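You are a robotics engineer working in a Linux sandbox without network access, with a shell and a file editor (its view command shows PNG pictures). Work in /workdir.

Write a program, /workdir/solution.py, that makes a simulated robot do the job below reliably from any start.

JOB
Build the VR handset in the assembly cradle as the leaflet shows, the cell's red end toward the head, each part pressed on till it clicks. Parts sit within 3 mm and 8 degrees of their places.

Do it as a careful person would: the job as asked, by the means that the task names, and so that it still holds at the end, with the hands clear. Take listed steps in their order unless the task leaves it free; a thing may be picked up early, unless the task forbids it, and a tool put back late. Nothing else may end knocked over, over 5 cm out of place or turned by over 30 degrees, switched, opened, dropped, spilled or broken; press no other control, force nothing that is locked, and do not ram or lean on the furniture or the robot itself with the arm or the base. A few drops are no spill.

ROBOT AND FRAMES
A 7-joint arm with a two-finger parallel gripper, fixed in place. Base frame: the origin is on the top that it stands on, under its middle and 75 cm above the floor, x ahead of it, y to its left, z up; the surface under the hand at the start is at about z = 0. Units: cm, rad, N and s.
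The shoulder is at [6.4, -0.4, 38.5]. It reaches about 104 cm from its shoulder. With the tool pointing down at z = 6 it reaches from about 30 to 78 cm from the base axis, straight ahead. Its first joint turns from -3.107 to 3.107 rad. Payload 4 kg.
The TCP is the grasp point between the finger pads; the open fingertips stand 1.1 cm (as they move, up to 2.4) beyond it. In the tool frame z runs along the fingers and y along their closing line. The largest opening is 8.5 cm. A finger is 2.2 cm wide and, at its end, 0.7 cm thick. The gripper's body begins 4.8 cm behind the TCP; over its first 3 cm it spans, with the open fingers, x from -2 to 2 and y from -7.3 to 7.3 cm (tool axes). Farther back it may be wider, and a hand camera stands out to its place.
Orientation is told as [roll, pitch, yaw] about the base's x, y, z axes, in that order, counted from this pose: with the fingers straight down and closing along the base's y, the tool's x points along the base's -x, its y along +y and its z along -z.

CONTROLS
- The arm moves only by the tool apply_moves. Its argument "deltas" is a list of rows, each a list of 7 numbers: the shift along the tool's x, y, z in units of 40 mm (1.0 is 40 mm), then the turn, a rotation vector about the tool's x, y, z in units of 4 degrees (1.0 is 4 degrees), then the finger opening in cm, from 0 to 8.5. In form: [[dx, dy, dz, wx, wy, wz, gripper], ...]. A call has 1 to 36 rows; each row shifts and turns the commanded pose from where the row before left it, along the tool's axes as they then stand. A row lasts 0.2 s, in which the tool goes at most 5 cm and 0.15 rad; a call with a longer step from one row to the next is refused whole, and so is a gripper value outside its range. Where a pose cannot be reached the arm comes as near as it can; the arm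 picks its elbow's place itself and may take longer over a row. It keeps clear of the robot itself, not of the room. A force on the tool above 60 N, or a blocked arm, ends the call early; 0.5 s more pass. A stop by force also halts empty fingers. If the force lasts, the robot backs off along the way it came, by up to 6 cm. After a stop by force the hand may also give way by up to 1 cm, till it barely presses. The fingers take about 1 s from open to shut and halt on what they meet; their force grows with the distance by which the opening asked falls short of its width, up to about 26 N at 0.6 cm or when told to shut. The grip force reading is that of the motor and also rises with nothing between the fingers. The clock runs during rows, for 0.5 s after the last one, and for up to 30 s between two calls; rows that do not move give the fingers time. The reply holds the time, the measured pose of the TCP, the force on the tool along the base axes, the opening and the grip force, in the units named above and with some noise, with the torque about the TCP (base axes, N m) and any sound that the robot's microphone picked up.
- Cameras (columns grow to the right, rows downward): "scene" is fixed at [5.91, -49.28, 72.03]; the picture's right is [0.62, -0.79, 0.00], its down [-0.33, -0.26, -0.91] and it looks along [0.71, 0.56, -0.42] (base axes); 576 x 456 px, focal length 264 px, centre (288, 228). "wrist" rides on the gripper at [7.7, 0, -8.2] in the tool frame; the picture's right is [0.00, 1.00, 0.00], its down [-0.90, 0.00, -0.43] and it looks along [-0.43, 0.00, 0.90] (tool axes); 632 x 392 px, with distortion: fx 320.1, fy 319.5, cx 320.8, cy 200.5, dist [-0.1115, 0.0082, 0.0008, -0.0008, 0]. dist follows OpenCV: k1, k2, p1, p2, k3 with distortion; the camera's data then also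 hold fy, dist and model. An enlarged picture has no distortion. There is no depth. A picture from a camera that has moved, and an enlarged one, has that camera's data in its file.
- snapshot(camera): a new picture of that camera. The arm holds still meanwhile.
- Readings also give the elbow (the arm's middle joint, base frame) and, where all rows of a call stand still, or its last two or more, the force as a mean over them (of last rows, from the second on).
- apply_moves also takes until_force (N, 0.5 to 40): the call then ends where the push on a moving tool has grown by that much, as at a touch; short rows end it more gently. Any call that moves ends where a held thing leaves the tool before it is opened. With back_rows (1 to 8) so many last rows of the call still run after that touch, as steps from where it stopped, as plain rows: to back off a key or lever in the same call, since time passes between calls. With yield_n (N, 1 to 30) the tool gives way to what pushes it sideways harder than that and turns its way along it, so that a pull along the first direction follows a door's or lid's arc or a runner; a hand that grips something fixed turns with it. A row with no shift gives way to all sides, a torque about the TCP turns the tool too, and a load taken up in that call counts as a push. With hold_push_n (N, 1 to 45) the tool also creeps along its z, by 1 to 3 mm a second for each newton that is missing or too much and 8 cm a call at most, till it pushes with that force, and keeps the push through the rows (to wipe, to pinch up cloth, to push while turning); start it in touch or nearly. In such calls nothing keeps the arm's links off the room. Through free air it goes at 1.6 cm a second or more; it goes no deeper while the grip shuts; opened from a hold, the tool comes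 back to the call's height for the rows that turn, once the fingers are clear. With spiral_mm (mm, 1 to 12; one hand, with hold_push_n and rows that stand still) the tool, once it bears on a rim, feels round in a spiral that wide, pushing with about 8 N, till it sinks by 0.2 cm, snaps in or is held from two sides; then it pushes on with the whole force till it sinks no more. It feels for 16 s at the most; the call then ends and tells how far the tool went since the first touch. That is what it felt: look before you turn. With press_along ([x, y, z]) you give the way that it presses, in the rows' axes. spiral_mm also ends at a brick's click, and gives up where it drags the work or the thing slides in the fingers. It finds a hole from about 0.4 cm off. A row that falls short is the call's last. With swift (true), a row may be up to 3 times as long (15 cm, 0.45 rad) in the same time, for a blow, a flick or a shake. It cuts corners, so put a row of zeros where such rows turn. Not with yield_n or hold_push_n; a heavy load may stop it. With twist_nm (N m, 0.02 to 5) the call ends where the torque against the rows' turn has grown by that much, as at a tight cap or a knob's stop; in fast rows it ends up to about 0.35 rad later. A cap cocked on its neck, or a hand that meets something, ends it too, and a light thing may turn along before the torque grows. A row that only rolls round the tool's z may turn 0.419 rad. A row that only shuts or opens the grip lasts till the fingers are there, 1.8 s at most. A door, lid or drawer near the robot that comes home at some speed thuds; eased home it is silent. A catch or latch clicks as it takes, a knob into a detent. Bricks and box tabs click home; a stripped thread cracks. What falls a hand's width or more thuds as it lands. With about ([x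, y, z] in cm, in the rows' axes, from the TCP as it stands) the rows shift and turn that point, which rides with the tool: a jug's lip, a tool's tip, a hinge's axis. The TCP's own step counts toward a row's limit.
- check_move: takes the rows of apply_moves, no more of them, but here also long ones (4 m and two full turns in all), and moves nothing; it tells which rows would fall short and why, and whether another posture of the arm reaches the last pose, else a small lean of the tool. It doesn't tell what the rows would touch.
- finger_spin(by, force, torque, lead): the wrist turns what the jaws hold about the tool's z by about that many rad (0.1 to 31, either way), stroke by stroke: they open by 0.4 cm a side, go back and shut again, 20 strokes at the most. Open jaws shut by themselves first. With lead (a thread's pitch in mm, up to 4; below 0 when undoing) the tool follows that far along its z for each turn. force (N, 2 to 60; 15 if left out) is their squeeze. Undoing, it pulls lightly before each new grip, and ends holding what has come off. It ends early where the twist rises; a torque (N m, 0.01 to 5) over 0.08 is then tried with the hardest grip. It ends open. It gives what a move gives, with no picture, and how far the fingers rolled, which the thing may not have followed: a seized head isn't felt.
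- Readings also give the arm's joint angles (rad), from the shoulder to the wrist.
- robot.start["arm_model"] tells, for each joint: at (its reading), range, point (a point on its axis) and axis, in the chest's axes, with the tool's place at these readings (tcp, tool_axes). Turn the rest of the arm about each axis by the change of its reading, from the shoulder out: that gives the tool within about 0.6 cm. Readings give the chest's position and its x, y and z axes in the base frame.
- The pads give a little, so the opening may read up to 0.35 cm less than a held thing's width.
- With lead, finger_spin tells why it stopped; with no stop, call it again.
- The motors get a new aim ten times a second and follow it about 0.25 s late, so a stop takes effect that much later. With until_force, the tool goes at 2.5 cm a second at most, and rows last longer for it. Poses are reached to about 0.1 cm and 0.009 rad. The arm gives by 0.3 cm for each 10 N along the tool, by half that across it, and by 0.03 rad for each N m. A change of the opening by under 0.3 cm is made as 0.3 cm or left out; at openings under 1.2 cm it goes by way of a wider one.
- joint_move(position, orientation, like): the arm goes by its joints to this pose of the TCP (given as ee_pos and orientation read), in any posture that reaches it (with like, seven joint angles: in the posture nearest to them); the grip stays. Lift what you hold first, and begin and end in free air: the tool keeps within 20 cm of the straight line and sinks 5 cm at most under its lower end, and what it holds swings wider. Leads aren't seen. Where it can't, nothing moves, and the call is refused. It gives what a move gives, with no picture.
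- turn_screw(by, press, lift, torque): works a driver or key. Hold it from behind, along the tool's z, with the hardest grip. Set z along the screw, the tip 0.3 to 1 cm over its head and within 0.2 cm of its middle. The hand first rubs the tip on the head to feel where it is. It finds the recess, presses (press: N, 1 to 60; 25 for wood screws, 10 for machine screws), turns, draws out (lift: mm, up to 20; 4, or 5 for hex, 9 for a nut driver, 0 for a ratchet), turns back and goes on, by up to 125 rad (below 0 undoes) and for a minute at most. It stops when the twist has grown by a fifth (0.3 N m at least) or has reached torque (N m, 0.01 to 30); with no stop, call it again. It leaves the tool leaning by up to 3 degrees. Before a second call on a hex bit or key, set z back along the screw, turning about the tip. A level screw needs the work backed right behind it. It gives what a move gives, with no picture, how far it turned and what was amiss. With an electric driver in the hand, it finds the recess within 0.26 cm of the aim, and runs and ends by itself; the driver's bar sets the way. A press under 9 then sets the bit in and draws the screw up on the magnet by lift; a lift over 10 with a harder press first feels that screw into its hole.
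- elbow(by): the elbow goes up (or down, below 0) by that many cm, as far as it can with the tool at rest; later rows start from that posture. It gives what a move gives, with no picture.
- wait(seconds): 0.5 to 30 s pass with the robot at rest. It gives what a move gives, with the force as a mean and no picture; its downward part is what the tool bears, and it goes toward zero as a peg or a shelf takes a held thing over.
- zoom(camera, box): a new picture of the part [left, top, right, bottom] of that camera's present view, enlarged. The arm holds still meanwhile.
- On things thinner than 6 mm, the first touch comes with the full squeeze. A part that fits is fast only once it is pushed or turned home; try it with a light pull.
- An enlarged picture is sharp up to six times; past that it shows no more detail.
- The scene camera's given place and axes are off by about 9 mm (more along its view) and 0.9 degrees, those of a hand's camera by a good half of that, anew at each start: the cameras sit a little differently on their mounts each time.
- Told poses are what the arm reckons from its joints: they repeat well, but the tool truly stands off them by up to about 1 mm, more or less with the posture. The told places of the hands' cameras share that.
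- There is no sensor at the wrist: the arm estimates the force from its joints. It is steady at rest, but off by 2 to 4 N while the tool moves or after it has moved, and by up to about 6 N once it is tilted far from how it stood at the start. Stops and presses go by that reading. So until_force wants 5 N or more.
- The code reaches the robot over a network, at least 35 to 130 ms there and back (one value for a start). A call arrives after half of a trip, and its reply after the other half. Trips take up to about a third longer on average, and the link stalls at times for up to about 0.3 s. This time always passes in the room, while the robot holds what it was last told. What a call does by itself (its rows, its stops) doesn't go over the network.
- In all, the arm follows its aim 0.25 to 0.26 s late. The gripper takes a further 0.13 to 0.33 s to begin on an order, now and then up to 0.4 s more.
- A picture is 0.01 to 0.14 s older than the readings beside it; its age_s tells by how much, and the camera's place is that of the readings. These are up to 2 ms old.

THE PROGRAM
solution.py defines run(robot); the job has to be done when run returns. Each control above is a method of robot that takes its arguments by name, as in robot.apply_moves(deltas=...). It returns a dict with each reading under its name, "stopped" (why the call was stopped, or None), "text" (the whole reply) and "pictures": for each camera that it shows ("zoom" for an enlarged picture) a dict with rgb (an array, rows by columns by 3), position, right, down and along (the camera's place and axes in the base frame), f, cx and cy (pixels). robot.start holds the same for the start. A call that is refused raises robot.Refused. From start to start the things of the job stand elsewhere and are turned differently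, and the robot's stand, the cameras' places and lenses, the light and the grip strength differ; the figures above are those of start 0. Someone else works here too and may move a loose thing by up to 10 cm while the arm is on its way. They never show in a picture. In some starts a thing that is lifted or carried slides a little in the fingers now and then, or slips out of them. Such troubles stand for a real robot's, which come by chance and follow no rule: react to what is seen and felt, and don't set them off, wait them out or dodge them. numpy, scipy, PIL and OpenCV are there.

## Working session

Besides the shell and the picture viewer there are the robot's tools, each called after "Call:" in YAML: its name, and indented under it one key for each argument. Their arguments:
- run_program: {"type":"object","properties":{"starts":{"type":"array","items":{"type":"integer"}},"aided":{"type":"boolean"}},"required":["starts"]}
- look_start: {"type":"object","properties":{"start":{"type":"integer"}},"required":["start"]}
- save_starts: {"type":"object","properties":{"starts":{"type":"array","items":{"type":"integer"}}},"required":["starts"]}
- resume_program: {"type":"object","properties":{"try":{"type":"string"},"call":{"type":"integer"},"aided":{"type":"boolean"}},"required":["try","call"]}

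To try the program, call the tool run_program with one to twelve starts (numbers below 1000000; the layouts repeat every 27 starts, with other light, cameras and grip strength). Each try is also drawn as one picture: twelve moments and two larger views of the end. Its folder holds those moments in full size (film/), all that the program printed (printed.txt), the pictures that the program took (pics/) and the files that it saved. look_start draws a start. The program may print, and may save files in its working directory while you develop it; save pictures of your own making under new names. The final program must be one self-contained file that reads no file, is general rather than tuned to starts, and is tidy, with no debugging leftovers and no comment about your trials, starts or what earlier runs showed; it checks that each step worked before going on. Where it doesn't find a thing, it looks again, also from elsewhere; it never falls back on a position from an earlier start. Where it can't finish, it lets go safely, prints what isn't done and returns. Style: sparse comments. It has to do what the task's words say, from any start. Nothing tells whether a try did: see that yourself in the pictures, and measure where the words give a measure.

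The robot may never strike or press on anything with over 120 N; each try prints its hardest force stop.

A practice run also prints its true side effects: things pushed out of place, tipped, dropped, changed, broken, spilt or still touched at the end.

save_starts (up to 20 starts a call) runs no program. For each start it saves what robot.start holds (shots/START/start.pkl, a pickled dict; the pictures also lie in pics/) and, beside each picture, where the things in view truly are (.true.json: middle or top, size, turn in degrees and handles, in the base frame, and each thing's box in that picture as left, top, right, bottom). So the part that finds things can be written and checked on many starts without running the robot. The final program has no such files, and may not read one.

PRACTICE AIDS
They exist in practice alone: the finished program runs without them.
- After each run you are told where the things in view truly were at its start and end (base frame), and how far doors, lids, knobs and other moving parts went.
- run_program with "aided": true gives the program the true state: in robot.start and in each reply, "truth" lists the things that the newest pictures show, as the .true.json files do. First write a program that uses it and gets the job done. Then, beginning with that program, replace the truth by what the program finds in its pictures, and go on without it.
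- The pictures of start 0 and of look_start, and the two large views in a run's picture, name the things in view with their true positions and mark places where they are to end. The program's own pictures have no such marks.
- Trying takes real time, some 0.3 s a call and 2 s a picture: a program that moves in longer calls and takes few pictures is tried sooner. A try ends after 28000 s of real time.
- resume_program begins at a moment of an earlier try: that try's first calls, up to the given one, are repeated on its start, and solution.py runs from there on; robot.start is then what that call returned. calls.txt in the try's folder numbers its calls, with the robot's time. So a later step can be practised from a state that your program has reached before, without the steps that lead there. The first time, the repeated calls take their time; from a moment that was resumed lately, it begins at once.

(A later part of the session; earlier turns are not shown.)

```bash
cd /workdir && cat src/e_search.py src/f_desk.py
```

```text
# ---------------------------------------------------------------- finding things

# Ranges of brightness, of red over green and of blue over green, as logarithms against the desk's.
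COLOURS = {
    "pale": ((-0.4, 1), (-0.2, 0), (0.06, 0.2)),
    "shade": ((-0.7, 1), (-0.2, 0.01), (0, 0.2)),
    "black": ((-3, -0.85), (-0.45, 0.1), (-0.1, 0.3)),
    "hole": ((-3, -0.4), (-0.6, 0.05), (-0.05, 0.25)),
    "metal": ((-1, 1), (-0.25, 0), (0.01, 0.5)),
    "green": ((-1, -0.1), (-1, -0.2), (-0.4, 0.04)),
    "teal": ((-1.3, 0), (-1.2, -0.25), (-0.01, 0.2)),
    "red": ((-1.5, -0.3), (0.35, 1.5), (-0.08, 0.15)),
    "orange": ((-1.2, 0.2), (0.25, 0.9), (-1.2, -0.25)),
    "stripe": ((-0.6, 0.3), (-0.8, -0.18), (0.04, 0.25)),
    "wood": ((-0.8, 0.2), (0.06, 0.3), (-0.5, -0.12)),
    "paper": ((-0.5, 1), (-0.2, 0), (0.03, 0.2)),
    "grey": ((-0.4, 0.6), (-0.2, 0), (0.04, 0.2)),
    "blue": ((-2, 0), (-1.5, -0.15), (0.35, 1.5)),
}


def ramp(x, zero, one):
    return np.clip((x - zero) / (one - zero), 0, 1)


def ranked(fits):
    return sorted(fits, key=lambda fit: -fit[0])


def top(fits):
    return max(fits, key=lambda fit: fit[0], default=(0.0, None))


def likeness(colour, rgb, desk):
    """How well each row of pixels passes for the named colour."""
    r, g, b = np.moveaxis(np.log((rgb + 6) / (desk + 6)), -1, 0)
    share = 1
    for value, (low, high), soft in zip((g, r - g, b - g), COLOURS[colour], (0.3, 0.08, 0.05)):
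        share = share * ramp(value, low - soft, low) * ramp(value, high + soft, high)
    return 0.15 + 0.85 * ramp(share.mean(-1), 0, 0.6)


def resemblance(view, model, T, others=()):
    """Rates how much of the model is in sight at this pose, and whether its colours are right."""
    eye = apply(inv(T), view.eye)

    def in_sight(points):
        points = apply(T, points)
        uv = view.project(points[~view.blocked(points, others)])
        return uv[view.inside(uv)]

    outline = model.points[model.outline(eye)]
    score = ramp(len(in_sight(outline)) / min(len(outline), 350), 0.1, 0.45)
    for colour, skin in model.skin.items():
        uv = in_sight(skin[~model.hides(eye, skin)])
        if len(uv) > 3:
            score *= likeness(colour, sample(view.smooth, uv[None]), view.optics.desk)[0]
    return score


def best_fit(views, model, starts, spread, reaches=(0.3, 0.2, 0.12, 0.08, 0.06), others=(), axes=np.eye(4)):
    """Refines from each start. Returns the best rating, from 0 to 1, and its pose."""
    fits = []
    for start in starts:
        T, support = refine(views, model, start, spread, reaches, others, axes)
        fits.append((support * max(resemblance(view, model, T, others) for view in views), T))
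    return top(fits)


def held_fit(view, model, held, width):
    """The rating and the pose in the hand of a gripped thing; by edges alone, as it is in the hand's shadow."""
    pinch = view.tool @ flat(z=fingertip(width) - 0.4)
    rest = inv(pinch) @ view.tool @ held

    def attempt(x, z, pitch, sliding, turning):
        spread = (0.12, 0.05, 0.3 if sliding else 0.008, 0.005, 0.15 if turning else 0.008, 0.001 if model.plain else 0.02)
        T, support = refine([view], model, pinch @ pose((x, 0, z), (0, pitch, 0)) @ rest, spread, axes=view.tool)
        slip = twist(inv(pinch) @ T @ inv(rest))
        doubt = 0.03 * (sliding + turning) + norm(slip * (0.3, 0.3, 0.08 if slip[2] > 0 else 0.4, 0.4, 0.4, 0.4))
        return support - doubt, inv(view.tool) @ T

    fits = [attempt(x, 0, 0, False, False) for x in (0, -0.15, 0.15)]
    if max(rating for rating, _ in fits) < 0.88:
        for x, z in itertools.product((0, -0.3, 0.3), (0, 0.35, 0.7)):
            fits += [attempt(x, z, 0, True, False)] + [attempt(x, z, pitch, True, True) for pitch in (-0.2, 0, 0.2)]
    return top(fits)


def nudged(T, by):
    return [T] + [pose(shift) @ T for shift in circle(by, 0, n=4)]


class Ground:
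    """A patch of a level plane redrawn from above, over which outlines are slid."""

    def __init__(self, view, frame, half, others=(), height=0.0):
        self.view, self.height, self.level = view, height, height + 1.2
        native = view.f / norm(frame[:3, 3] - view.eye)
        self.scale = min(native, 14)
        self.extent = 2 * np.array(half, float)
        self.frame = flat(*frame[:2, 3], self.level, heading(frame)) @ flat(-half[0], -half[1])
        source = cv2.GaussianBlur(view.rgb, (0, 0), 0.6 * native / self.scale)
        self.rgb = sample(source, view.project(self.grid(self.scale)))
        coarse = self.grid(2)
        seen = view.inside(view.project(coarse)) & ~view.blocked(coarse.reshape(-1, 3), others).reshape(coarse.shape[:2])
        self.seen = cv2.resize(np.float32(seen), self.rgb.shape[1::-1]) > 0.8
        shades = np.log(self.rgb + 25)
        slope = (cv2.Sobel(shades, -1, 1, 0) + 1j * cv2.Sobel(shades, -1, 0, 1)) / 8
        power = (abs(slope) ** 2).mean(2)
        edges = (slope ** 2).mean(2) / (power + 0.014 ** 2) * (0.4 + 0.6 * power / (power + 0.05 ** 2)) * self.seen
        self.edges = np.float32(np.dstack([edges.real, edges.imag, abs(edges)]))

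    def cells(self, scale):
        return np.ceil(self.extent * scale).astype(int)

    def grid(self, scale):
        x, y = np.meshgrid(*[(np.arange(n) + 0.5) / n * e for n, e in zip(self.cells(scale), self.extent)])
        return apply(self.frame, np.dstack([x, y, 0 * x]))

    def search(self, model, stances, turns, most=4):
        """The likeliest poses of the model, among these stances turned about the vertical."""
        cells = self.cells(min(np.clip(15 / model.radius, 2.5, 9), self.scale))
        scale = cells / self.extent
        field = cv2.GaussianBlur(cv2.resize(self.edges, cells, interpolation=cv2.INTER_AREA), (0, 0), 0.8)
        field = (field[..., 0] + 1j * field[..., 1]) / (field[..., 2] + 0.35 * scale[0] / self.scale)
        shape = [fft.next_fast_len(int(n + model.radius * scale[0])) for n in field.shape]
        spectrum = fft.fft2(np.complex64(field), shape)
        eye = apply(inv(self.frame), self.view.eye)
        fine = np.array(self.rgb.shape[1::-1]) / self.extent

        def cast(points):
            return eye[:2] + (points - eye)[:, :2] * eye[2] / (eye[2] - points[:, 2:]) - self.extent / 2

        found = []
        for stance, turn in zip(stances, turns):
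            for yaw in np.linspace(0, turn, int(turn * model.radius * scale[0] / 1.9) + 1, endpoint=False):
                T = flat(*self.extent / 2, -self.level, yaw) @ stance
                own_eye = apply(inv(T), eye)
                ids = model.outline(own_eye)
                ids = ids[apply(T, model.points[ids])[:, 2] < 5]
                at = cast(apply(T, model.points[ids]))
                along = (cast(apply(T, model.points[ids] + 0.01 * model.tangents[ids])) - at) @ (100, 100j)
                stamp = np.zeros(shape, np.complex64)
                np.add.at(stamp, tuple((np.rint(at * scale).astype(int)[:, ::-1] % shape).T), -along ** 2)
                fit = fft.ifft2(spectrum * fft.fft2(stamp).conj()).real[:cells[1], :cells[0]]
                fit /= max((abs(along) ** 2).sum(), 40)
                rows, columns = np.nonzero((fit > 0.1) & (fit == cv2.dilate(fit, np.ones((5, 5)))))
                if not len(rows):
                    continue
                best = np.argsort(-fit[rows, columns])[:150]
                places, score = (np.c_[columns, rows][best] + 0.5) / scale, fit[rows, columns][best]
                for colour, skin in model.skin.items():
                    skin = apply(T, skin[~model.hides(own_eye, skin)])
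                    skin = skin[skin[:, 2] < 9]
                    if len(skin) > 3:
                        rgb = sample(self.rgb, (places[:, None] + cast(skin)) * fine - 0.5)
                        score = score * likeness(colour, rgb, self.view.optics.desk)
                found += [(score[k], flat(*places[k], -self.level, yaw) @ stance) for k in np.argsort(-score)[:most]]
        kept = []
        for score, T in ranked(found):
            if len(kept) < most and all(norm(apply(T, model.corners) - apply(K, model.corners)).max() > 1.5 for _, K in kept):
                kept.append((score, T))
        return [(score, self.frame @ T) for score, T in kept]


def settle(view, model, guess):
    """The pose of a thing whose turn is known, but whose place may be some centimetres off."""
    ground = Ground(view, guess, (model.radius + 3, model.radius + 3))
    starts = [guess] + [T for z in (-0.9, 0, 0.9) for _, T in ground.search(model, [flat(z=z)], [0], 1)]
    return best_fit([view], model, starts, (1, 1, 0.8, 0.012, 0.012, 0.05), (0.5, 0.35, 0.25, 0.15, 0.1, 0.08))


def desk_colour(view, cradle):
    ring = np.vstack([circle(r, 0, n=60) * (1, 0.55, 1) for r in (12, 13, 14, 15)])
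    return np.median(sample(view.smooth, view.project(apply(cradle, ring))[None])[0], axis=0)


# ---------------------------------------------------------------- what is on the desk

LYING = (0.5, 0.5, 0.02, 0.002, 0.002, 0.15)
LEANING = (0.5, 0.5, 0.5, 0.2, 0.2, 0.2)


class Thing:
    """Something with a shape, which looks the same again after a turn by `period`."""

    def __init__(self, name, shape, step, period=2 * pi, margin=0.06):
        self.name, self.shape, self.period, self.margin = name, shape, period, margin
        self.model = Model(*shape(), step)
        self.tall = self.model.half[2] > 3
        self.pose = None

    @property
    def middle(self):
        return apply(self.pose, self.model.centre)


@dataclass
class Grip:
    """Where the fingertips go on a part. A grip that isn't firm only serves to move the part."""
    x: float
    y: float
    z: float
    yaw: float
    width: float
    cost: float = 0.0
    firm: bool = True


class Part(Thing):
    """A part with its seat in the cradle, the force of its click, its grips and its spots to press on."""

    def __init__(self, name, shape, step, period, seat, click, grips, tops, falls=()):
        super().__init__(name, shape, step, period)
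        self.seat, self.click, self.grips, self.tops = flat(*seat), click, grips, tops
        self.stances = [grounded(self.model, pose(turn=(0, pitch, 0)) @ pose(-self.model.centre)) for pitch in (0, *falls)]
        self.rolls = shape is cell_shape
        self.drop = 0.75 * self.rolls  # the fingers have no room in the battery bay
        self.swerve = 0.6 * (shape is cover_shape)  # it has to pass close by the face plate
        self.proof = 0.64 if self.model.plain else 0.5
        self.sure = self.leans = self.fitted = False
        self.presses = 0

    def tidy(self, T):
        """The plainest of the poses that look alike."""
        if self.rolls:
            return T @ pose(self.model.centre, (-math.atan2(T[2, 1], T[2, 2]), 0, 0)) @ pose(-self.model.centre)
        if self.period == 0 and tilt(T) > 0.1:
            return T @ flat(yaw=math.atan2(T[2, 1], T[2, 0]))
        return T

    def stiffen(self, spread):
        """The spread for a fit, less the turn that a round part doesn't show."""
        return spread if self.period else (*spread[:5], 0.001)

    def squeezed(self, held, width):
        """The ways that the part may look between the fingers, which can flatten the rubber cap."""
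        yield self.model
        if self.shape is cap_shape and width < 1.7:
            squash = inv(held) @ np.diag([1, width / 1.78, 1, 1]) @ held
            yield Model([Solid(solid.colour, apply(squash, solid.points)) for solid in self.model.solids], step=0.12)

    def alike(self, T):
        return [T @ flat(yaw=yaw) for yaw in np.arange(0, 6.28, self.period or pi / 4)]


def round_grips(z, width, count, shifts=(0,), firm=9):
    return [Grip(s * math.cos(yaw), s * math.sin(yaw), z, yaw, width, s * s, abs(s) < firm)
            for yaw in np.arange(count) * pi / count for s in shifts]


def handset_parts():
    """The parts in the leaflet's order."""
    def key(name, y):
        return Part(name, key_shape, 0.12, pi / 2, (-3.55, y, 2.4), 11, round_grips(0.9, 1.3, 2, (0, 0.45, -0.45)),
                    round_grips(1.9, 0, 2), (pi / 2, pi))

    return [
        Part("lower shell", shell_shape, 0.2, 2 * pi, (0, 0, 0.6), 0,
             [Grip(-0.3, 0, 0.6, 0, 3.6), Grip(-2.75, 0, 1.0, 0, 5.8, 0.5), Grip(2.5, 0, 0.5, 0, 3.6, 1),
              Grip(-4.65, 0, 0.4, 0, 5.8, 1, False), Grip(5, 0, 0.3, 0, 3.6, 3, False)], [], (pi,)),
        Part("circuit board", board_shape, 0.2, 2 * pi, (-4.65, 0, 1.8), 14,
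             [Grip(1.1, 0, 0.65, 0, 2.7), *(Grip(1.1, y, 0.65, pi / 2, 0.7, 1, False) for y in (1, -1))],
             [Grip(-0.6, 0, 0.46, pi / 2, 0)]),
        Part("stick module", module_shape, 0.12, pi / 2, (-5.65, 0, 2.02), 18, round_grips(0.45, 1.6, 2, (0, 0.45, -0.45)),
             round_grips(2.39, 0, 2), (pi / 2,)),
        key("first key", 1), key("second key", -1),
        Part("face plate", plate_shape, 0.2, 2 * pi, (-4.65, 0, 1.9), 21, round_grips(0.7, 5.8, 2, (0, 1.4, -1.4), 1),
             [Grip(0, 0, 1.8, 0, 4.1)], (pi,)),
        Part("thumb cap", cap_shape, 0.12, 0, (-5.65, 0, 3.85), 11, round_grips(0.7, 1.8, 6), round_grips(1.56, 0, 2),
             (1.15, pi / 2, pi)),
        Part("cell", cell_shape, 0.2, 2 * pi, (2.75, 0, 1.45), 7,
             [Grip(x, 0, 0.28, 0, 1.38, abs(x), abs(x) < 1.1) for x in (0, 1, -1, 1.8, -1.8)], [Grip(0, 0, 1.38, 0, 0)]),
        Part("battery cover", cover_shape, 0.2, 2 * pi, (2.93, 0, 1.87), 19,
             [Grip(x, 0, 0.65, 0, 3.6, abs(x), abs(x) < 1.1) for x in (0, 1, -1, 2.5, -2.5)], round_grips(1.47, 0, 2), (pi,)),
    ]


class Desk:
    """What is known of the things on the desk, and the room that they leave the hand."""

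    def __init__(self):
        self.parts = handset_parts()
        self.shell, self.board = self.parts[:2]
        self.caution = 1.0
        self.cradle = Thing("cradle", cradle_shape, 0.3)
        self.rest = Thing("parts rest", rest_shape, 0.3, margin=0.15)
        self.pedestal = Thing("pedestal", pedestal_shape, 1, margin=0.8)
        self.pedestal.pose = np.eye(4)
        self.backdrop = Thing("backdrop", backdrop_shape, 1, margin=0.7)
        self.fixtures = [Thing("leaflet", leaflet_shape, 0.4, 0.7, 0.7), Thing("binders", binders_shape, 0.4, 0.3, 0.7),
                         Thing("stand", stand_shape, 0.4, 0, 0.6)]

    def things(self, but=()):
        loose = [part for part in self.parts[1:] if not part.fitted]
        known = (self.pedestal, self.backdrop, *self.fixtures, self.cradle, self.rest, self.shell, *loose)
        return [thing for thing in known if thing.pose is not None and thing not in but]

    def loose(self, but):
        return [part for part in self.parts if part is not but and part.pose is not None and not part.fitted]

    def screens(self, *low):
        """The tall things and these low ones, which may hide others, each with the doubt about its place."""
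        return [(thing.model, thing.pose, 0.3 if thing.tall else 0.05) for thing in self.things()
                if thing.tall or thing in low]

    def handset(self):
        return [self.shell] * self.shell.fitted

    def room(self, model, T, but=()):
        """For each thing near the model, the room that is left beyond its margin; None stands for the desk top."""
        gaps = {thing: gap(model, T, thing.model, thing.pose) - self.caution * thing.margin for thing in self.things(but)}
        return {**gaps, None: lowest(model, T) - 0.1}

    def map_fixtures(self, views):
        frame = self.cradle.pose
        for thing in self.fixtures:
            others, starts = self.screens(), []
            height = thing.model.points[:, 2].min()
            for view, aside in itertools.product(views, (-22, 0, 22)):
                tile = frame @ flat(apply(inv(frame), view.eye)[0] + aside, 10)
                ground = Ground(view, tile, (max(thing.model.half[0] + 8, 24), 30), others, height)
                starts += [T for _, T in ground.search(thing.model, [flat(yaw=-thing.period / 2)], [thing.period], 2)]
            rating, T = best_fit(views, thing.model, starts, (2, 2, *LYING[2:]), (2, 1.5, 1, 0.6, 0.4, 0.25), others)
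            thing.pose = T if rating > 0.38 else None
        self.backdrop.pose = frame

    def recognise(self, view, thing, near, stances, height=0.0):
        """The best rating and pose of a thing lying about there, at this height."""
        ground = Ground(view, flat(*near), [thing.model.radius + 1.8] * 2, self.screens(), height)
        starts = [T for stance in stances
                  for _, T in ground.search(thing.model, [raised(stance, height)], [self.turn(thing, stance)], 2)]
        return best_fit([view], thing.model, starts, LYING, (0.4, 0.3, 0.2, 0.12, 0.08), self.screens(*self.handset()))

    def seat_fits(self, view, part, seat):
        """Ratings and poses of a part that lies more or less deep in its seat."""
        spread, others = part.stiffen((0.2, 0.2, 0.02, 0.02, 0.02, 0.05)), self.screens(self.cradle, *self.handset())
        heights = (0, 0.2, 0.4, 0.6) if part.click else (0,)
        return [best_fit([view], part.model, [raised(seat, z)], spread, others=others) for z in heights]

    def triangulate(self, views, part, starts):
        """The best rating and pose of a part that may lean or lie on something, seen from several sides."""
        model, others, reaches = part.model, self.screens(*self.handset()), (0.5, 0.35, 0.25, 0.18, 0.12, 0.1)

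        def rocked(T):
            pivot = pose(apply(T, model.centre))
            tipped = [pivot @ pose(turn=turn) @ inv(pivot) @ T for turn in circle(0.3, 0, n=4)]
            rating, T = best_fit(views, model, [T, *tipped], LEANING, reaches, others)
            if tilt(part.tidy(T)) < 0.75:
                return rating, T
            sunk = any(gap(model, T, thing.model, thing.pose) < -0.3 for thing in self.handset())
            return (rating - 0.06) * (not sunk), T

        rating, T = top(map(rocked, starts))
        for _ in range(2):
            rating, T = top([(rating, T), rocked(T)])
        alike = [grounded(model, start) for start in starts if abs(tilt(start) - tilt(part.tidy(T))) < 0.3]
        level = best_fit(views, model, alike, LYING, reaches, others)
        if alike and level[0] > rating - 0.06 and self.lies_free(part, level[1], -0.15):
            return level
        if rating > 0.2:
            half_hidden = best_fit(views, model, [T], LEANING, reaches[2:], self.screens(*self.things([part])))
            rating, T = top([(rating, T), half_hidden])
        return rating, raised(T, max(-lowest(model, T), 0))

    def height_at(self, point, radius):
        """How high the low things within this radius of a point reach."""
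        wires = np.vstack([apply(thing.pose, thing.model.wires) for thing in self.things() if not thing.tall])
        return wires[norm((wires - point)[:, :2]) < radius + 4, 2].max(initial=0)

    @staticmethod
    def turn(thing, stance):
        return thing.period if abs(stance[2, 2]) > 0.99 else 2 * pi

    def sightings(self, grounds, thing, stances):
        """Where the thing seems to lie in these patches, best first."""
        turns, height = [self.turn(thing, stance) for stance in stances], grounds[0].height
        rough = ranked((score, ground.view, T) for ground in grounds
                       for score, T in ground.search(thing.model, [raised(T, height) for T in stances], turns, 4))[:8]
        fits = [self.recognise(view, thing, apply(T, thing.model.centre), stances, height)
                for score, view, T in rough if score > max(0.05, 0.3 * rough[0][0])]
        return ranked((rating * (0.6 if self.taken(thing, T) else 1), T) for rating, T in fits
                      if rating > 0.1 and not self.is_twin(thing, T))

    def hints(self, view, spot, part):
        """Rated points at which the part may lie, on the desk round a spot or on the handset."""
        grounds = [Ground(view, flat(*spot, heading(view.tool)), (16, 22), self.screens())]
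        if self.shell.fitted and view.inside(view.project(apply(self.shell.pose, self.shell.model.corners))).any():
            grounds += [Ground(view, self.shell.pose, (11, 7), self.screens(), z) for z in (1.1, 2.3, 3.7)]
        return [(rating, apply(T, part.model.centre))
                for ground in grounds for rating, T in self.sightings([ground], part, part.stances)]

    def taken(self, thing, T):
        """Whether a small thing at this pose would lie inside another."""
        middle = apply(T, [thing.model.centre])
        return thing.model.radius < 2 and any(
            (abs(apply(inv(other.pose), middle) - other.model.centre) < other.model.half + (0, 0, 1)).all()
            for other in self.things([thing, *self.handset()]) if not other.tall)

    def is_twin(self, thing, T):
        middle = apply(T, thing.model.centre)
        twins = [part for part in self.parts if part.shape is thing.shape and part is not thing and part.pose is not None]
        return any(norm((twin.middle - middle)[:2]) < 1.1 for twin in twins)

    def map_parts(self, grounds):
        for thing in sorted([self.rest, *self.parts], key=lambda thing: -thing.model.radius):
            for rating, T in self.sightings(grounds, thing, [np.eye(4)])[:1]:
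                thing.pose, thing.sure = T, rating > 0.45
        for part in self.parts:
            part.sure = part.sure and self.lies_free(part, part.pose)

    def lies_free(self, part, T, least=0.2):
        return all(room > least for thing, room in self.room(part.model, T, [part, *self.fixtures]).items() if thing)

    def host(self, part):
        """The loose part in which this one is caught, as only the thin board can be."""
        if part is self.board and not self.shell.fitted:
            for other in self.loose(part):
                if other.model.radius > part.model.radius and gap(part.model, part.pose, other.model, other.pose) < -0.14:
                    return other
        return None

    def seat_under(self, part, T):
        """The part's seat, if at this pose it lies in it."""
        for seat in part.alike(self.cradle.pose @ part.seat):
            miss = inv(seat) @ T
            most = (0.35, 1.0, 0.2) if part.click else (0.22, 0.2, 0.025)
            if norm(miss[:2, 3]) < most[0] and miss[2, 3] < most[1] and tilt(miss) < most[2]:
                if abs(heading(miss)) < most[2] or not part.period:
                    return seat
        return None

    def join(self, part, seat):
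        """Counts the part as fitted, and from now on as one piece with the shell."""
        part.fitted, part.pose = True, seat
        solids, loops = self.shell.shape()
        for other in self.parts[1:]:
            if other.fitted:
                place, (own_solids, own_loops) = inv(self.shell.seat) @ other.seat, other.shape()
                solids += [Solid(None, apply(place, solid.points), edges=solid.edges) for solid in own_solids]
                loops += [apply(place, loop) for loop in own_loops]
        self.shell.model = Model(solids, loops, 0.17)
```

```bash
cd /workdir && cat src/g_plan.py
```

```text
# ---------------------------------------------------------------- planning

HOVER = 3.0
ENTRY = 0.35
LEANS = (0, 0.1, -0.1, 0.2, -0.2, 0.35, -0.35, 0.5, -0.5, 0.62, -0.62, 0.78, -0.78, 0.95, -0.95)
VARIANTS = [(0, 0, 0), (0, 0, 0.2), (0.13, 0, 0), (-0.13, 0, 0), (0, 0.25, 0), (0, -0.25, 0), (0, 0.5, 0), (0, -0.5, 0)]
PARKING_COST = 6
BLOCKER_COST = 10
NO_WAY = math.inf, None, frozenset()


def grip_frames(part):
    """Each grip with the frame of its fingertips. A fallen part is also taken off centre, to be stood up."""
    for grip, half_turn in itertools.product(part.grips, (0, pi)):
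        frame = part.pose @ flat(grip.x, grip.y, grip.z, grip.yaw + half_turn)
        if tilt(part.pose) < 0.75:
            yield grip, frame
        elif abs(frame[2, 1]) < 0.25:
            middle = apply(part.pose, (grip.x, grip.y, part.model.centre[2]))
            frame = flat(*middle[:2], lowest(part.model, part.pose) + 0.16, math.atan2(-frame[0, 1], frame[1, 1]))
            along = apply(inv(frame) @ part.pose, part.model.corners)[:, 0]
            for shift in sorted({0, max(along.min() + 1.58, 0), min(along.max() - 1.58, 0)}):
                yield replace(grip, cost=grip.cost + 0.3 * abs(shift)), frame @ flat(shift)


@dataclass
class Grasp:
    """A tool pose on a part, the part's pose in the hand once it is squeezed, and its width before and after."""
    tool: np.ndarray
    held: np.ndarray
    span: float
    width: float
    firm: bool
    cost: float


@dataclass
class Move:
    """A way to take a part somewhere, so as to fit it, to park it or to strip it off its host."""
    part: Part
    host: Part
    grasp: Grasp
    opening: float
    purpose: str
    target: np.ndarray
    blockers: set
    cost: float


class Planner:
    def __init__(self, arm, desk):
        self.arm, self.desk = arm, desk
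        self.failed = []

    def effort(self, tool):
        """The arm's strain, and more for a pose at which something has gone wrong before."""
        misses = [twist(inv(T) @ tool) for T in self.failed]
        return self.arm.strain(tool) + 4 * sum(norm(miss[:3]) < 1.5 and norm(miss[3:]) < 0.15 for miss in misses)

    def crowding(self, bodies, but=(), touch_desk=False):
        """The cost of the tight room round these bodies, and the loose parts that are in their way."""
        cost, blockers = 0.0, set()
        for model, T in bodies:
            for thing, room in self.desk.room(model, T, but).items():
                loose = thing in self.desk.parts and not thing.fitted
                if room < 0 and loose:
                    blockers.add(thing)
                elif room < 0 and (thing or not touch_desk):
                    return math.inf, blockers
                elif thing:
                    weight = 1.5 if loose or thing.tall else 0.3
                    cost = max(cost, weight * ramp(room, 1.8 if thing.tall else 0.4, 0) ** 2)
        return cost + BLOCKER_COST * len(blockers), blockers

    def approach(self, part, tool, width, opening):
        """The cost of coming in to this pose and shutting or opening the fingers there."""
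        hand, start = hand_model(round(opening, 1)), backed(tool)
        half_way = pose((start - tool)[:3, 3] / 2) @ tool
        return self.crowding([(hand, tool), (hand_model(round(width, 1)), tool), (hand, half_way), (hand, start)], [part])

    def grasps(self, part):
        """The grasps of the part that the arm can reach, cheapest first."""
        found, upright = [], tilt(part.pose) < 0.75
        for (grip, frame), lean, (roll, skew, lift) in itertools.product(grip_frames(part), LEANS, VARIANTS):
            if skew and not part.period:
                continue
            edge = 1.1 * np.clip(lean / 0.9, -1, 1)
            height = lift + (1.1 - abs(edge)) * abs(math.sin(lean)) + abs(roll) * grip.width / 4
            if abs(lean) > 0.3 and upright and part.shape is not board_shape:
                height += 0.22 - grip.z
            square_on = pose((0, 0, height), (0, lean, 0)) @ down(-edge, 0, fingertip(grip.width))
            tool = frame @ pose(turn=(roll, 0, skew)) @ square_on
            cost = grip.cost + 3 * abs(lean) + 2 * tilt(tool @ FLIP) ** 2 + 25 * abs(roll) + 8 * abs(skew) + 6 * lift
            cost += max(self.effort(tool), self.effort(backed(tool)))
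            span = min(grip.width / math.cos(skew) + 2.2 * abs(math.tan(skew)), 2 * norm(part.model.half[:2]))
            firm = grip.firm and upright and abs(lean) < 0.3 and not roll and not skew
            found.append(Grasp(tool, inv(frame @ square_on) @ part.pose, span, grip.width, firm, cost))
        return sorted((grasp for grasp in found if grasp.cost < math.inf), key=lambda grasp: grasp.cost)

    def seating(self, part, held, width):
        """The cheapest way to seat a part that is held so: cost, the part's pose and what is in the way."""
        best = NO_WAY
        for target in part.alike(self.desk.cradle.pose @ part.seat):
            tool = raised(target, part.drop) @ inv(held)
            cost = self.effort(raised(tool, HOVER))
            if cost < best[0]:
                tight, blockers = self.approach(part, tool, width, width + 0.7)
                if cost + tight < best[0]:
                    best = cost + tight, target, blockers
        return best

    def pressing(self, part, seat):
        """The tool pose and opening with which the fingertips rest on top of the seated part."""
        options = []
        for top, half_turn in itertools.product(part.tops, (0, pi)):
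            tool = seat @ down(top.x, top.y, top.z + fingertip(top.width), top.yaw + half_turn)
            turn = abs(self.arm.polar(tool)[3] - self.arm.polar(self.arm.aim)[3])
            options.append((self.effort(tool) + turn + self.approach(part, tool, top.width, top.width)[0], tool, top.width))
        cost, tool, opening = min(options, key=lambda option: option[0])
        if cost >= BLOCKER_COST:
            raise Setback(f"no room to press on the {part.name}")
        return tool, opening

    def free_spots(self, part):
        """Places in front of the cradle to put a part down, roomiest and nearest first."""
        spots = apply(self.desk.cradle.pose, [(x, y, 1) for x in range(-24, 25, 2) for y in range(-24, -7, 2)])
        room = np.min([thing.model.distance(apply(inv(thing.pose), spots + (0, 0, z))) - 5 * thing.tall
                       for thing in self.desk.things([part]) for z in (0, 8)], axis=0) - part.model.radius
        reach = norm(spots[:, :2] - self.arm.axis)
        cost = np.maximum(5 - room, 0) ** 2 + np.maximum(abs(reach - 47) - 10, 0) + 0.1 * norm(spots - part.middle)
        return [spots[k] for k in np.argsort(cost)[:9:4] if room[k] > 0.5]

    def parking(self, part, held, width, spots):
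        """The cheapest way to put down a part that is held so: upright, or else on its side."""
        poses = [np.eye(4)]
        if held[2, 2] > 0.1:
            pitch = math.atan2(held[0, 2], held[2, 2])
            poses = [FLIP @ pose(turn=(0, side - pitch, 0)) @ held for side in (pi / 2, -pi / 2)]
        options = []
        for (rank, spot), T, yaw in itertools.product(enumerate(spots), poses, np.arange(8) * pi / 4):
            T = flat(yaw=heading(self.desk.cradle.pose) + yaw) @ T
            target = grounded(part.model, pose(spot - apply(T, part.model.centre)) @ T)
            tool = target @ inv(held)
            drop = max(0.15, 0.12 - lowest(hand_model(round(width, 1)), tool))
            tool = raised(tool, drop)
            if tilt(tool @ FLIP) < 1.1 and drop < (1 if tilt(target) > 0.5 else 0.16):
                options.append((self.effort(tool) + 0.5 * rank + 0.3 * abs(wrap(yaw)), target, tool))
        for cost, target, tool in sorted(options, key=lambda option: option[0])[:10]:
            cost += self.approach(part, tool, width, width + 1.2)[0] + tilt(tool @ FLIP) ** 2
            if cost < BLOCKER_COST:
                return cost + PARKING_COST * (1 + (tilt(target) > 0.5)), target, set()
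        return NO_WAY

    def stripping(self, part, host, held, width):
        """The cheapest way to stand the part's host beside the empty cradle, over which the part is then drawn off."""
        best = NO_WAY
        for side, yaw in itertools.product((0, pi), np.arange(4) * pi / 2):
            squared = flat(yaw=yaw - heading(host.pose))
            x, y, _ = apply(squared, part.middle)
            front = apply(squared @ host.pose, host.model.corners)[:, 1].max()
            shift = self.desk.cradle.pose @ flat(0.85, 0, 0, side) @ flat(-x, -4.9 - front) @ squared
            target = shift @ part.pose
            bodies = [(hand_model(round(width, 1)), T @ inv(held)) for T in (target, self.drawn_off(target))]
            cost = front - y + max(self.effort(T) for _, T in bodies)
            bodies += [(part.model, raised(T, 0.1)) for T in (target, self.drawn_off(target))]
            tight, blockers = self.crowding([*bodies, (host.model, shift @ host.pose)], [part, host], touch_desk=True)
            best = min(best, (cost + tight, target, blockers), key=lambda way: way[0])
        return best

    def drawn_off(self, T):
        """The pose shifted onto the cradle's middle line."""
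        cradle = self.desk.cradle.pose
        return pose(-(inv(cradle) @ T)[1, 3] * cradle[:3, 1]) @ T

    def move(self, part, fit=True):
        """The cheapest move of the part: to its seat if that is asked and one grasp does it, else out of the way."""
        best, spots, host = None, self.free_spots(part), self.desk.host(part)
        for grasp in self.grasps(part):
            may_fit, limit = fit and grasp.firm, best.cost if best else math.inf
            if grasp.cost + (0 if may_fit or host else PARKING_COST) >= limit:
                continue
            ways = [(*self.approach(part, grasp.tool, grasp.width, grasp.span + slack), slack) for slack in (1.5, 0.7)]
            tight, blockers, slack = min(ways, key=lambda way: way[0] - way[2])
            cost = grasp.cost + tight + 1.5 - slack
            if cost >= limit:
                continue
            if host:
                purpose, end = "strip", self.stripping(part, host, grasp.held, grasp.width)
            else:
                purpose, end = "fit", self.seating(part, grasp.held, grasp.width) if may_fit else NO_WAY
                if end[0] > PARKING_COST and not end[2] and cost + PARKING_COST < limit:
                    aside = self.parking(part, grasp.held, grasp.width, spots)
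                    if aside[0] < end[0]:
                        purpose, end = "park", aside
            if cost + end[0] < limit:
                best = Move(part, host, grasp, grasp.span + slack, purpose, end[1], blockers | end[2], cost + end[0])
        return best

    def burdens(self, part):
        """The loose parts that are caught in another, lie on this one, or lie where the handset is to be."""
        shell = self.desk.shell
        seats = [raised(self.desk.cradle.pose @ shell.seat, z) for z in (0, 1.5, 3)]
        return [other for other in self.desk.loose(part)
                if self.desk.host(other)
                or min(gap(shell.model, T, other.model, other.pose) for T in seats) < 0.4
                or min(gap(part.model, raised(part.pose, z), other.model, other.pose) for z in (0.6, 1.2)) < -0.04
                and other.middle[2] > other.model.centre[2] + 0.3]

    def is_clear(self, poses, bodies, ends, but):
        for tool in poses:
            spare = min(0.12 * norm(ends - tool[:3, 3]).min(), 1.0)
            if self.arm.strain(tool) == math.inf and spare > 0.5:
                return False
            for model, offset in bodies:
                if min(self.desk.room(model, tool @ offset, but).values()) < spare - 0.15:
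                    return False
        return True

    def route(self, goal, opening, cargo):
        """Waypoints on a low, free way to the goal, or None. The cargo maps things to their poses in the hand."""
        start = self.arm.aim
        ends = np.array([start[:3, 3], goal[:3, 3]])
        bodies = [(hand_model(round(opening, 1)), np.eye(4))] + [(thing.model, T) for thing, T in cargo.items()]

        def clear(a, b):
            return self.is_clear(self.arm.way(a, b, 2)[:-1], bodies, ends, cargo)

        @functools.cache
        def exit_clear(end, k):
            return clear((start, goal)[end], shifts[k] @ (start, goal)[end])

        rise = abs(ends[1, 2] - ends[0, 2])
        shifts = [flat(z=z) for z in (0, 2, 4, 7, 12, 20, 30, 40, rise)]
        shifts += [pose(point) for r, z in ((5, 0), (6, 4), (14, 5), (14, 30)) for point in circle(r, z, n=8)]
        pairs = sorted(itertools.product(range(len(shifts)), repeat=2), key=lambda pair: (
            1.2 * sum(norm(shifts[k][:3, 3]) for k in pair)
            + norm(ends[0] - ends[1] + (shifts[pair[0]] - shifts[pair[1]])[:3, 3])))
        open_pairs = (pair for pair in pairs if exit_clear(0, pair[0]) and exit_clear(1, pair[1]))
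        for tries, (a, b) in enumerate(open_pairs):
            if (tries < 30 or a == b or tries % 7 == 0) and clear(shifts[a] @ start, shifts[b] @ goal):
                return [shifts[a] @ start] * bool(a) + [shifts[b] @ goal] * bool(b) + [goal]
        return None

    def vantages(self, point, radius, earlier=()):
        """Tool poses that show a patch of the desk, best first, from another side than the earlier eyes."""
        eye = np.array([7.7, 0, -8.2])
        ring = np.vstack([point, circle(min(radius, 3), 0, n=6) + point, circle(radius, 0, n=6) + point])
        spin = self.arm.polar(self.arm.aim)[3]
        options = []
        for yaw, lean, far in itertools.product(np.arange(12) * pi / 6, (0, 0.3, -0.3, 0.6, -0.6), (1, 1.5)):
            aim = eye + far * max(18, radius / 0.36) * np.array([-0.225, 0, 0.974])
            tool = flat(*point, yaw) @ pose(turn=(0, lean, 0)) @ FLIP @ pose(-aim)
            cost = self.effort(tool) + abs(lean) + far + 0.25 * abs(self.arm.polar(tool)[3] - spin)
            if cost < math.inf:
                at = apply(tool, eye)
                cost += 8 * sum(model.hides(apply(inv(T), at), apply(inv(T), ring)).mean()
                                for model, T, _ in self.desk.screens())
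                cost += 5 * sum(ramp(norm(unit(at - point) - unit(other - point)), 0.55, 0.2) for other in earlier)
                options.append((cost, tool))
        for _, tool in sorted(options, key=lambda option: option[0]):
            if min(self.desk.room(hand_model(OPEN), tool).values()) > 1:
                yield tool
```

```bash
cd /workdir && cat src/h_job.py
```

```text
# ---------------------------------------------------------------- the job

class Defeat(Exception):
    """The job can't be finished."""


class Builder:
    def __init__(self, robot):
        self.arm = Arm(robot)
        self.camera = Camera(self.arm)
        self.desk = Desk()
        self.planner = Planner(self.arm, self.desk)
        self.load = None

    def build(self):
        self.survey()
        moves = collections.Counter()
        while part := next((part for part in self.desk.parts if not part.fitted), None):
            moves[part] += 1
            if moves[part] > 20:
                raise Defeat(f"the {part.name} would not go in")
            try:
                self.untangle()
                self.advance(part)
            except Setback as setback:
                print(f"{part.name}: {setback}")
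                self.let_go()

    def advance(self, part):
        """Makes one move toward having the part fitted, which may be to clear another out of its way."""
        for needed in (part, self.desk.board):
            if not (needed.sure or needed.fitted):
                self.find(needed)
        seat = self.desk.seat_under(part, part.pose)
        if seat is not None and part.presses < 2:
            self.arm.clicked = part.sure = False
            return self.finish(part, seat)
        chosen = (self.planner.burdens(part) or [part])[0]
        for _ in range(3):
            if not chosen.sure and not self.inspect(chosen, chosen.middle):
                return
            move = self.planner.move(chosen, fit=chosen is part)
            if not move:
                break
            if not move.blockers:
                self.pick(move)
                return {"fit": self.fit, "park": self.park, "strip": self.strip}[move.purpose](move)
            chosen = min(move.blockers, key=self.desk.parts.index)
        chosen.sure = False
        self.desk.caution = max(0.6 * self.desk.caution, 0.2)
        raise Setback(f"no way to take the {chosen.name}")

    def travel(self, goal, opening=0.0):
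        """Goes there by a free way, with the load or else setting the fingers to the opening."""
        cargo = {}
        if self.load:
            part, held = self.load.part, self.load.grasp.held
            cargo = {thing: held @ inv(part.pose) @ thing.pose for thing in (part, self.load.host) if thing}
        route = self.planner.route(goal, max(opening, self.arm.width), cargo)
        try:
            if not route:
                raise Setback("no free way")
            self.arm.grip = min(opening, OPEN)
            self.arm.go(*route)
        except Setback:
            self.planner.failed.append(goal)
            raise
        self.arm.raise_elbow()

    def untangle(self):
        """Rights a wrist that has come out back to front, at a place where the hand has room to swing."""
        arm = self.arm
        if abs(arm.joints[4]) > 1.9:
            _, start, _, spin, *_ = arm.polar(arm.aim)
            for bearing in sorted(np.arange(-1.2, 1.3, 0.2), key=lambda bearing: abs(bearing - start)):
                station = arm.cartesian((36, bearing, 22, spin, 0, -0.12))
                if all(min(self.desk.room(hand_model(OPEN), T).values()) > 1.5 for T in nudged(station, 9)):
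                    self.travel(station, arm.grip)
                    return arm.take_posture([bearing, 0.35, 0, 2.2, 0, 0.5, spin])

    # ------------------------------------------------------------ looking

    def find_cradle(self):
        model = self.desk.cradle.model
        for spin, bearing in itertools.product((0, 1.5, -1.5), (0.26, -0.6, 1.1)):
            self.arm.go(self.arm.cartesian((46, bearing, 44, spin, 0, -0.25 * (not spin))))
            ahead = flat(*self.arm.axis, 0, bearing) @ flat(42)
            view = self.camera.shoot()
            self.camera.desk = np.full(3, np.percentile(view.rgb, 65))
            for _, T in Ground(view, ahead, (26, 40)).search(model, [np.eye(4)], [2 * pi], 1):
                view = self.camera.shoot(apply(T, 1.3 * model.corners))
                for score, T in Ground(view, T, (14, 8)).search(model, [np.eye(4)], [2 * pi], 1):
                    rating, T = settle(view, model, T)
                    if score > 0.2 and rating > 0.3:
                        self.camera.desk = desk_colour(view, T)
                        return flat(*T[:2, 3], 0, heading(T)), view
        raise Defeat("the cradle is nowhere to be seen")

    def survey(self):
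        """Looks over the desk from above all that stands on it, then at the cradle from nearby."""
        arm, camera, desk = self.arm, self.camera, self.desk
        arm.go(raised(arm.aim, 45 - arm.tool[2, 3]))
        cradle, first = self.find_cradle()
        patches, wide, of_cradle = [], [], [first]
        for x, y in ((-27, 8), (-27, -14), (0, -14), (25, -14), (25, 8), (0, 8)):
            station = cradle @ down(x, y - 10, 42, pi / 2)
            station[0, 3] = max(station[0, 3], arm.axis[0] + 12)
            reach, bearing, z, spin, *_ = arm.polar(station)
            arm.go(arm.cartesian((np.clip(reach, 32, 58), bearing, z, np.clip(spin, -2.3, 2.3), 0, 0)))
            patches.append((camera.shoot(apply(cradle, rect(x - 19, x + 19, y - 14, y + 14, 0))), cradle @ flat(x, y)))
            if y > 0:
                wide.append(camera.shoot())
        desk.cradle.pose = cradle
        for x, y, z, yaw in ((0, -3, 16, 0.5 * pi), (3, -2, 15, 0.85 * pi), (-3, -3, 10, 0.25 * pi)):
            station = arm.polar(cradle @ down(x, y, z, yaw))
            station[3] = np.clip(station[3], -2.3, 2.3)
            arm.go(arm.cartesian(station))
            of_cradle.append(camera.shoot(apply(cradle, 1.1 * desk.cradle.model.corners)))
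        desk.cradle.pose = camera.calibrate([*of_cradle, *wide, patches[-1][0]], desk.cradle.model, cradle)
        desk.map_fixtures(wide)
        desk.map_parts([Ground(view, frame, (21, 16), desk.screens()) for view, frame in patches])
        for part in desk.parts:
            if part.pose is not None and not part.sure:
                try:
                    self.inspect(part, part.middle)
                except Setback:
                    self.let_go()

    def look(self, point, radius, earlier=()):
        """A picture of the desk round a point."""
        opening = max(self.arm.grip, 3)
        for tool in itertools.islice(self.planner.vantages(point, radius, [view.eye for view in earlier]), 5):
            try:
                self.travel(tool, opening)
                return self.camera.shoot(circle(radius, 0) + point)
            except Setback:
                if self.arm.stopped:
                    raise
        return None

    def inspect(self, part, point):
        """Looks closely whether the part lies there, and from a second side unless it plainly stands on the desk."""
        desk, model = self.desk, part.model
        view = self.look(point, model.radius + 2)
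        part.pose, part.sure, part.leans = None, False, False
        if not view:
            return False
        rating, T = desk.recognise(view, part, point, part.stances[:1])
        if rating < 0.72 or not desk.lies_free(part, T):
            levels = np.arange(0, desk.height_at(point, model.radius) + 0.8, 0.7)
            fits = [desk.recognise(view, part, point, [stance], z) for stance in part.stances for z in levels]
            fits.append(top(desk.seat_fits(view, part, desk.cradle.pose @ part.seat)))
            fits = ranked(fit for fit in fits if fit[0] > 0.15)[:8]
            if not fits:
                return False
            second = self.look(apply(fits[0][1], model.centre), model.radius + 2, [view])
            rating, T = desk.triangulate([view, second] if second else [view], part, [T for _, T in fits])
            part.leans = True
        if rating > part.proof and not desk.is_twin(part, T):
            part.pose, part.sure = part.tidy(T), True
        return part.sure

    def find(self, part):
        """Looks where the part was last, round there, and then all over the desk from two sides."""
        desk = self.desk
        last = desk.cradle.middle if part.pose is None else np.r_[part.middle[:2], 1]
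        spots = apply(desk.cradle.pose, [(x, y, 1) for x in range(-30, 31, 20) for y in (-26, -10, 6)])
        spots = [last, *sorted(spots, key=lambda spot: norm(spot - last))]
        seen = [[] for _ in spots]
        for _ in range(2):
            hints, tried = [], []
            for k, (spot, earlier) in enumerate(zip(spots, seen)):
                if view := self.look(spot, 14, earlier):
                    earlier.append(view)
                    hints += desk.hints(view, spot, part)
                least = {0: 0.16, len(spots) - 1: 0.11}.get(k, 0.24)
                for rating, point in ranked(hints):
                    if rating > least and all(norm((point - other)[:2]) > 1.3 for other in tried):
                        tried.append(point)
                        if self.inspect(part, point):
                            return
        raise Defeat(f"the {part.name} is nowhere to be seen")

    # ------------------------------------------------------------ handling

    def aim_grasp(self, move):
        """Corrects the grasp by a last look at the part, unless something tall stands between."""
        part, others = move.part, self.desk.screens()
        view = self.camera.shoot(apply(part.pose, 1.3 * part.model.corners))
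        if view.blocked(apply(part.pose, part.model.wires[::7]), others).mean() > 0.6:
            return
        spread = LYING
        if part.leans:
            spread, others = (0.3, 0.3, 0.02, 0.015, 0.015, 0.1), self.desk.screens(*self.desk.things([part]))
        rating, T = best_fit([view], part.model, nudged(part.pose, 0.25), part.stiffen(spread), others=others)
        if rating < part.proof - 0.08:
            part.sure = False
            raise Setback(f"the {part.name} is not where it was")
        move.grasp.tool, part.pose = T @ inv(part.pose) @ move.grasp.tool, T
        if min(self.desk.room(hand_model(round(move.opening, 1)), move.grasp.tool, [part]).values()) < -0.1:
            raise Setback(f"too little room beside the {part.name}")

    def pick(self, move):
        arm, part, grasp = self.arm, move.part, move.grasp
        self.travel(backed(grasp.tool), move.opening)
        self.aim_grasp(move)
        part.sure = False
        self.planner.failed.append(grasp.tool)
        arm.go(backed(grasp.tool))
        if arm.feel(grasp.tool, 7, 0.4) > 0.25:
            arm.withdraw()
            raise Setback(f"the fingers met something on the way to the {part.name}")
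        miss = twist(inv(arm.tool) @ grasp.tool)
        arm.set_grip(0)
        if not -0.45 < arm.width - grasp.width < 0.25:
            arm.set_grip(move.opening)
            arm.withdraw()
            raise Setback(f"the fingers did not close on the {part.name} as they should")
        self.planner.failed.pop()
        grasp.held = flat(miss[0], 0, miss[2]) @ grasp.held
        self.load, part.presses = move, 0
        arm.go(backed(grasp.tool), step=1.2)

    def in_hand(self, view):
        """Works out anew how the load sits between the fingers. Tells whether that was plain to see."""
        arm, part, grasp = self.arm, self.load.part, self.load.grasp
        if arm.width < 0.3:
            raise Setback(f"the {part.name} slipped out")
        rating, held = max((held_fit(view, model, grasp.held, arm.width) for model in part.squeezed(grasp.held, arm.width)),
                           key=lambda fit: fit[0])
        if rating > 0.45:
            grasp.held = held
        return rating > 0.45

    def lower(self, target):
        """Sets the load down at this pose and draws the fingers away."""
        arm, part = self.arm, self.load.part
        tool = target @ inv(self.load.grasp.held)
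        tool = raised(tool, max(0.12 - lowest(hand_model(round(arm.width, 1)), tool), -0.1))
        arm.go(raised(tool, 2), step=1.5)
        arm.feel(tool)
        part.pose, self.load = arm.tool @ self.load.grasp.held, None
        arm.set_grip(arm.width + 1.2)
        arm.withdraw()

    def park(self, move):
        part = move.part
        self.travel(raised(move.target @ inv(move.grasp.held), HOVER))
        self.in_hand(self.camera.shoot(apply(self.arm.tool @ move.grasp.held, 1.4 * part.model.corners)))
        if tilt(move.target @ inv(move.grasp.held) @ FLIP) > 1.15:
            raise Setback(f"the {part.name} turned in the fingers")
        self.lower(move.target)
        view = self.camera.shoot(circle(part.model.radius + 1.5, 0) + part.middle)
        rating, T = best_fit([view], part.model, nudged(move.target, 0.3), part.stiffen(LYING))
        if rating > part.proof + 0.1:
            part.pose, part.sure, part.leans = part.tidy(T), True, False

    def strip(self, move):
        """Draws a caught part across the cradle, whose edge holds its host back."""
        arm, part, host, held = self.arm, move.part, move.host, move.grasp.held
        tool = raised(move.target @ inv(held), 0.05)
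        host.sure = False
        self.travel(raised(tool, HOVER))
        host.pose, move.host = move.target @ inv(part.pose) @ host.pose, None
        arm.feel(tool)
        if arm.feel(self.planner.drawn_off(arm.aim @ held) @ inv(held), 25, 0.5) > 0.5:
            raise Setback(f"the {part.name} does not come off the {host.name}")
        arm.withdraw()
        self.let_go()
        self.find(host)

    def check_shell(self, view, others=()):
        """Makes sure that the shell still lies in the cradle. Returns by how much it seems to be off."""
        shell = self.desk.shell
        nominal = self.desk.cradle.pose @ shell.seat
        spread = (0.1, 0.1, 0.005, 0.001, 0.001, 0.005)
        fits = [refine([view], shell.model, T, spread, (0.2, 0.12, 0.08, 0.06), others) for T in nudged(nominal, 0.12)]
        seen, support = max(fits, key=lambda fit: fit[1])
        if support < 0.45:
            shell.fitted = shell.sure = False
            raise Setback("the shell has shifted in the cradle")
        return seen @ inv(nominal)

    def align(self, move):
        """Sees the load and its seat in one picture. Returns the seat's pose."""
        arm, part = self.arm, move.part
        around = circle(max(part.model.radius, 3.2), 0) + move.target[:3, 3]
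        view = self.camera.shoot(np.vstack([apply(arm.tool @ move.grasp.held, 1.2 * part.model.corners), around]))
        if not self.in_hand(view):
            raise Setback(f"the {part.name} sits askew in the fingers")
        if part is self.desk.shell:
            return move.target
        return self.check_shell(view, [(part.model, arm.tool @ move.grasp.held, 0.05)]) @ move.target

    def fit(self, move):
        arm, part, grasp = self.arm, move.part, move.grasp
        self.travel(raised(move.target @ inv(grasp.held), HOVER))
        arm.clicked = False
        for _ in range(3):
            seat = self.align(move)
            tool = raised(seat, part.drop) @ inv(grasp.held)
            room = self.desk.room(hand_model(round(grasp.width + 0.7, 1)), tool, [part])
            if tilt(tool @ FLIP) > 0.36 or min(room.values()) < -0.2:
                raise Setback(f"the {part.name} slid too far in the fingers")
            arm.go(pose(part.swerve * seat[:3, 0]) @ raised(tool, HOVER - 0.4))
            if self.insert(part, tool):
                break
            arm.go(raised(arm.aim, 1.5), raised(tool, HOVER), step=1)
        else:
            raise Setback(f"the {part.name} does not enter its seat")
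        part.pose, self.load = seat, None
        arm.set_grip(grasp.width + 0.7)
        arm.withdraw()
        self.finish(part, seat)

    def insert(self, part, tool):
        """Lowers the load into its seat and presses it, feeling round for the way in if need be."""
        arm = self.arm
        if part.drop:
            return arm.feel(tool) < 0.3
        arm.feel(raised(tool, 0.65), step=0.4)
        if arm.feel(raised(tool, -0.3)) < 0.3 + ENTRY:
            self.press(part.click, 8)
            if arm.clicked or not part.click:
                return True
        if -0.2 < arm.tool[2, 3] - tool[2, 3] < 1.6:
            arm.spiral(8)
        if arm.tool[2, 3] > tool[2, 3] + ENTRY and not arm.clicked:
            return False
        self.press(part.click, 14)
        return True

    def press(self, click, extra):
        """Pushes on in small steps until the part clicks, gives way without a click or takes the extra force."""
        arm = self.arm
        start = arm.aim
        for depth in np.arange(0.6 * click / STIFFNESS, (click + extra) / STIFFNESS, 0.15) if click else ():
            if arm.clicked or arm.tool[2, 3] < start[2, 3] - 0.55 or not arm.send([raised(start, -depth)] * 2):
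                break
        arm.send([raised(arm.aim, arm.tool[2, 3] - arm.aim[2, 3])] * 2)

    def press_from_above(self, part, seat):
        """Presses a part that lies in its seat home with the fingertips."""
        arm = self.arm
        part.presses += 1
        tool, opening = self.planner.pressing(part, seat)
        self.travel(raised(tool, 2.2), arm.grip)
        arm.set_grip(opening)
        if arm.feel(raised(tool, -0.3)) < 0.5 + ENTRY + part.drop:
            self.press(part.click, 14 + 5 * part.presses)
        arm.withdraw()
        arm.set_grip(max(opening, 3))

    def lies_in(self, part, seat):
        """Whether a picture from where the hand is shows the part in its seat."""
        view = self.camera.shoot(apply(seat, 1.5 * part.model.corners))
        for rating, T in ranked(self.desk.seat_fits(view, part, seat)):
            if rating > 0.35 and self.desk.seat_under(part, T) is not None:
                part.pose = T
                return True
        return False

    def finish(self, part, seat):
        """Sees to it that a part that has been put into its seat is home."""
        if not self.arm.clicked:
            if not self.lies_in(part, seat):
                part.presses += 1
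                raise Setback(f"the {part.name} is not in its seat")
            if part.click:
                self.press_from_above(part, seat)
                if not self.arm.clicked:
                    raise Setback(f"the {part.name} did not click")
        self.desk.join(part, seat)
        self.desk.caution = 1.0
        print(f"{part.name}: fitted")
        if part is self.desk.parts[-1] and (view := self.look(self.desk.cradle.middle, 9)):
            self.check_shell(view)

    def let_go(self):
        """Frees the hand after a setback: what it still holds is set down where there is room."""
        arm = self.arm
        if self.load:
            part, grasp = self.load.part, self.load.grasp
            arm.set_grip(0)
            part.pose, part.sure = grounded(part.model, arm.tool @ grasp.held), False
            try:
                if arm.width > 0.3:
                    target = self.planner.parking(part, grasp.held, arm.width, self.planner.free_spots(part))[1]
                    if target is not None:
                        self.travel(raised(target @ inv(grasp.held), HOVER))
                    self.lower(part.pose if target is None else target)
            except Setback:
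                if self.load:
                    arm.feel(raised(arm.aim, -lowest(part.model, arm.tool @ grasp.held)))
                    part.pose = grounded(part.model, arm.tool @ grasp.held)
                    arm.set_grip(arm.width + 1)
            self.load = None
        if min(self.desk.room(hand_model(round(arm.width, 1)), arm.aim).values()) < 0.3:
            arm.send(arm.way(arm.aim, backed(arm.aim), 1.2))


def run(robot):
    builder = Builder(robot)
    try:
        builder.build()
        print("The handset is built.")
    except (Defeat, Setback, robot.Refused) as reason:
        builder.let_go()
        left = ", ".join(part.name for part in builder.desk.parts if not part.fitted)
        print(f"Stopped, as {reason}. Not fitted: {left}.")
```

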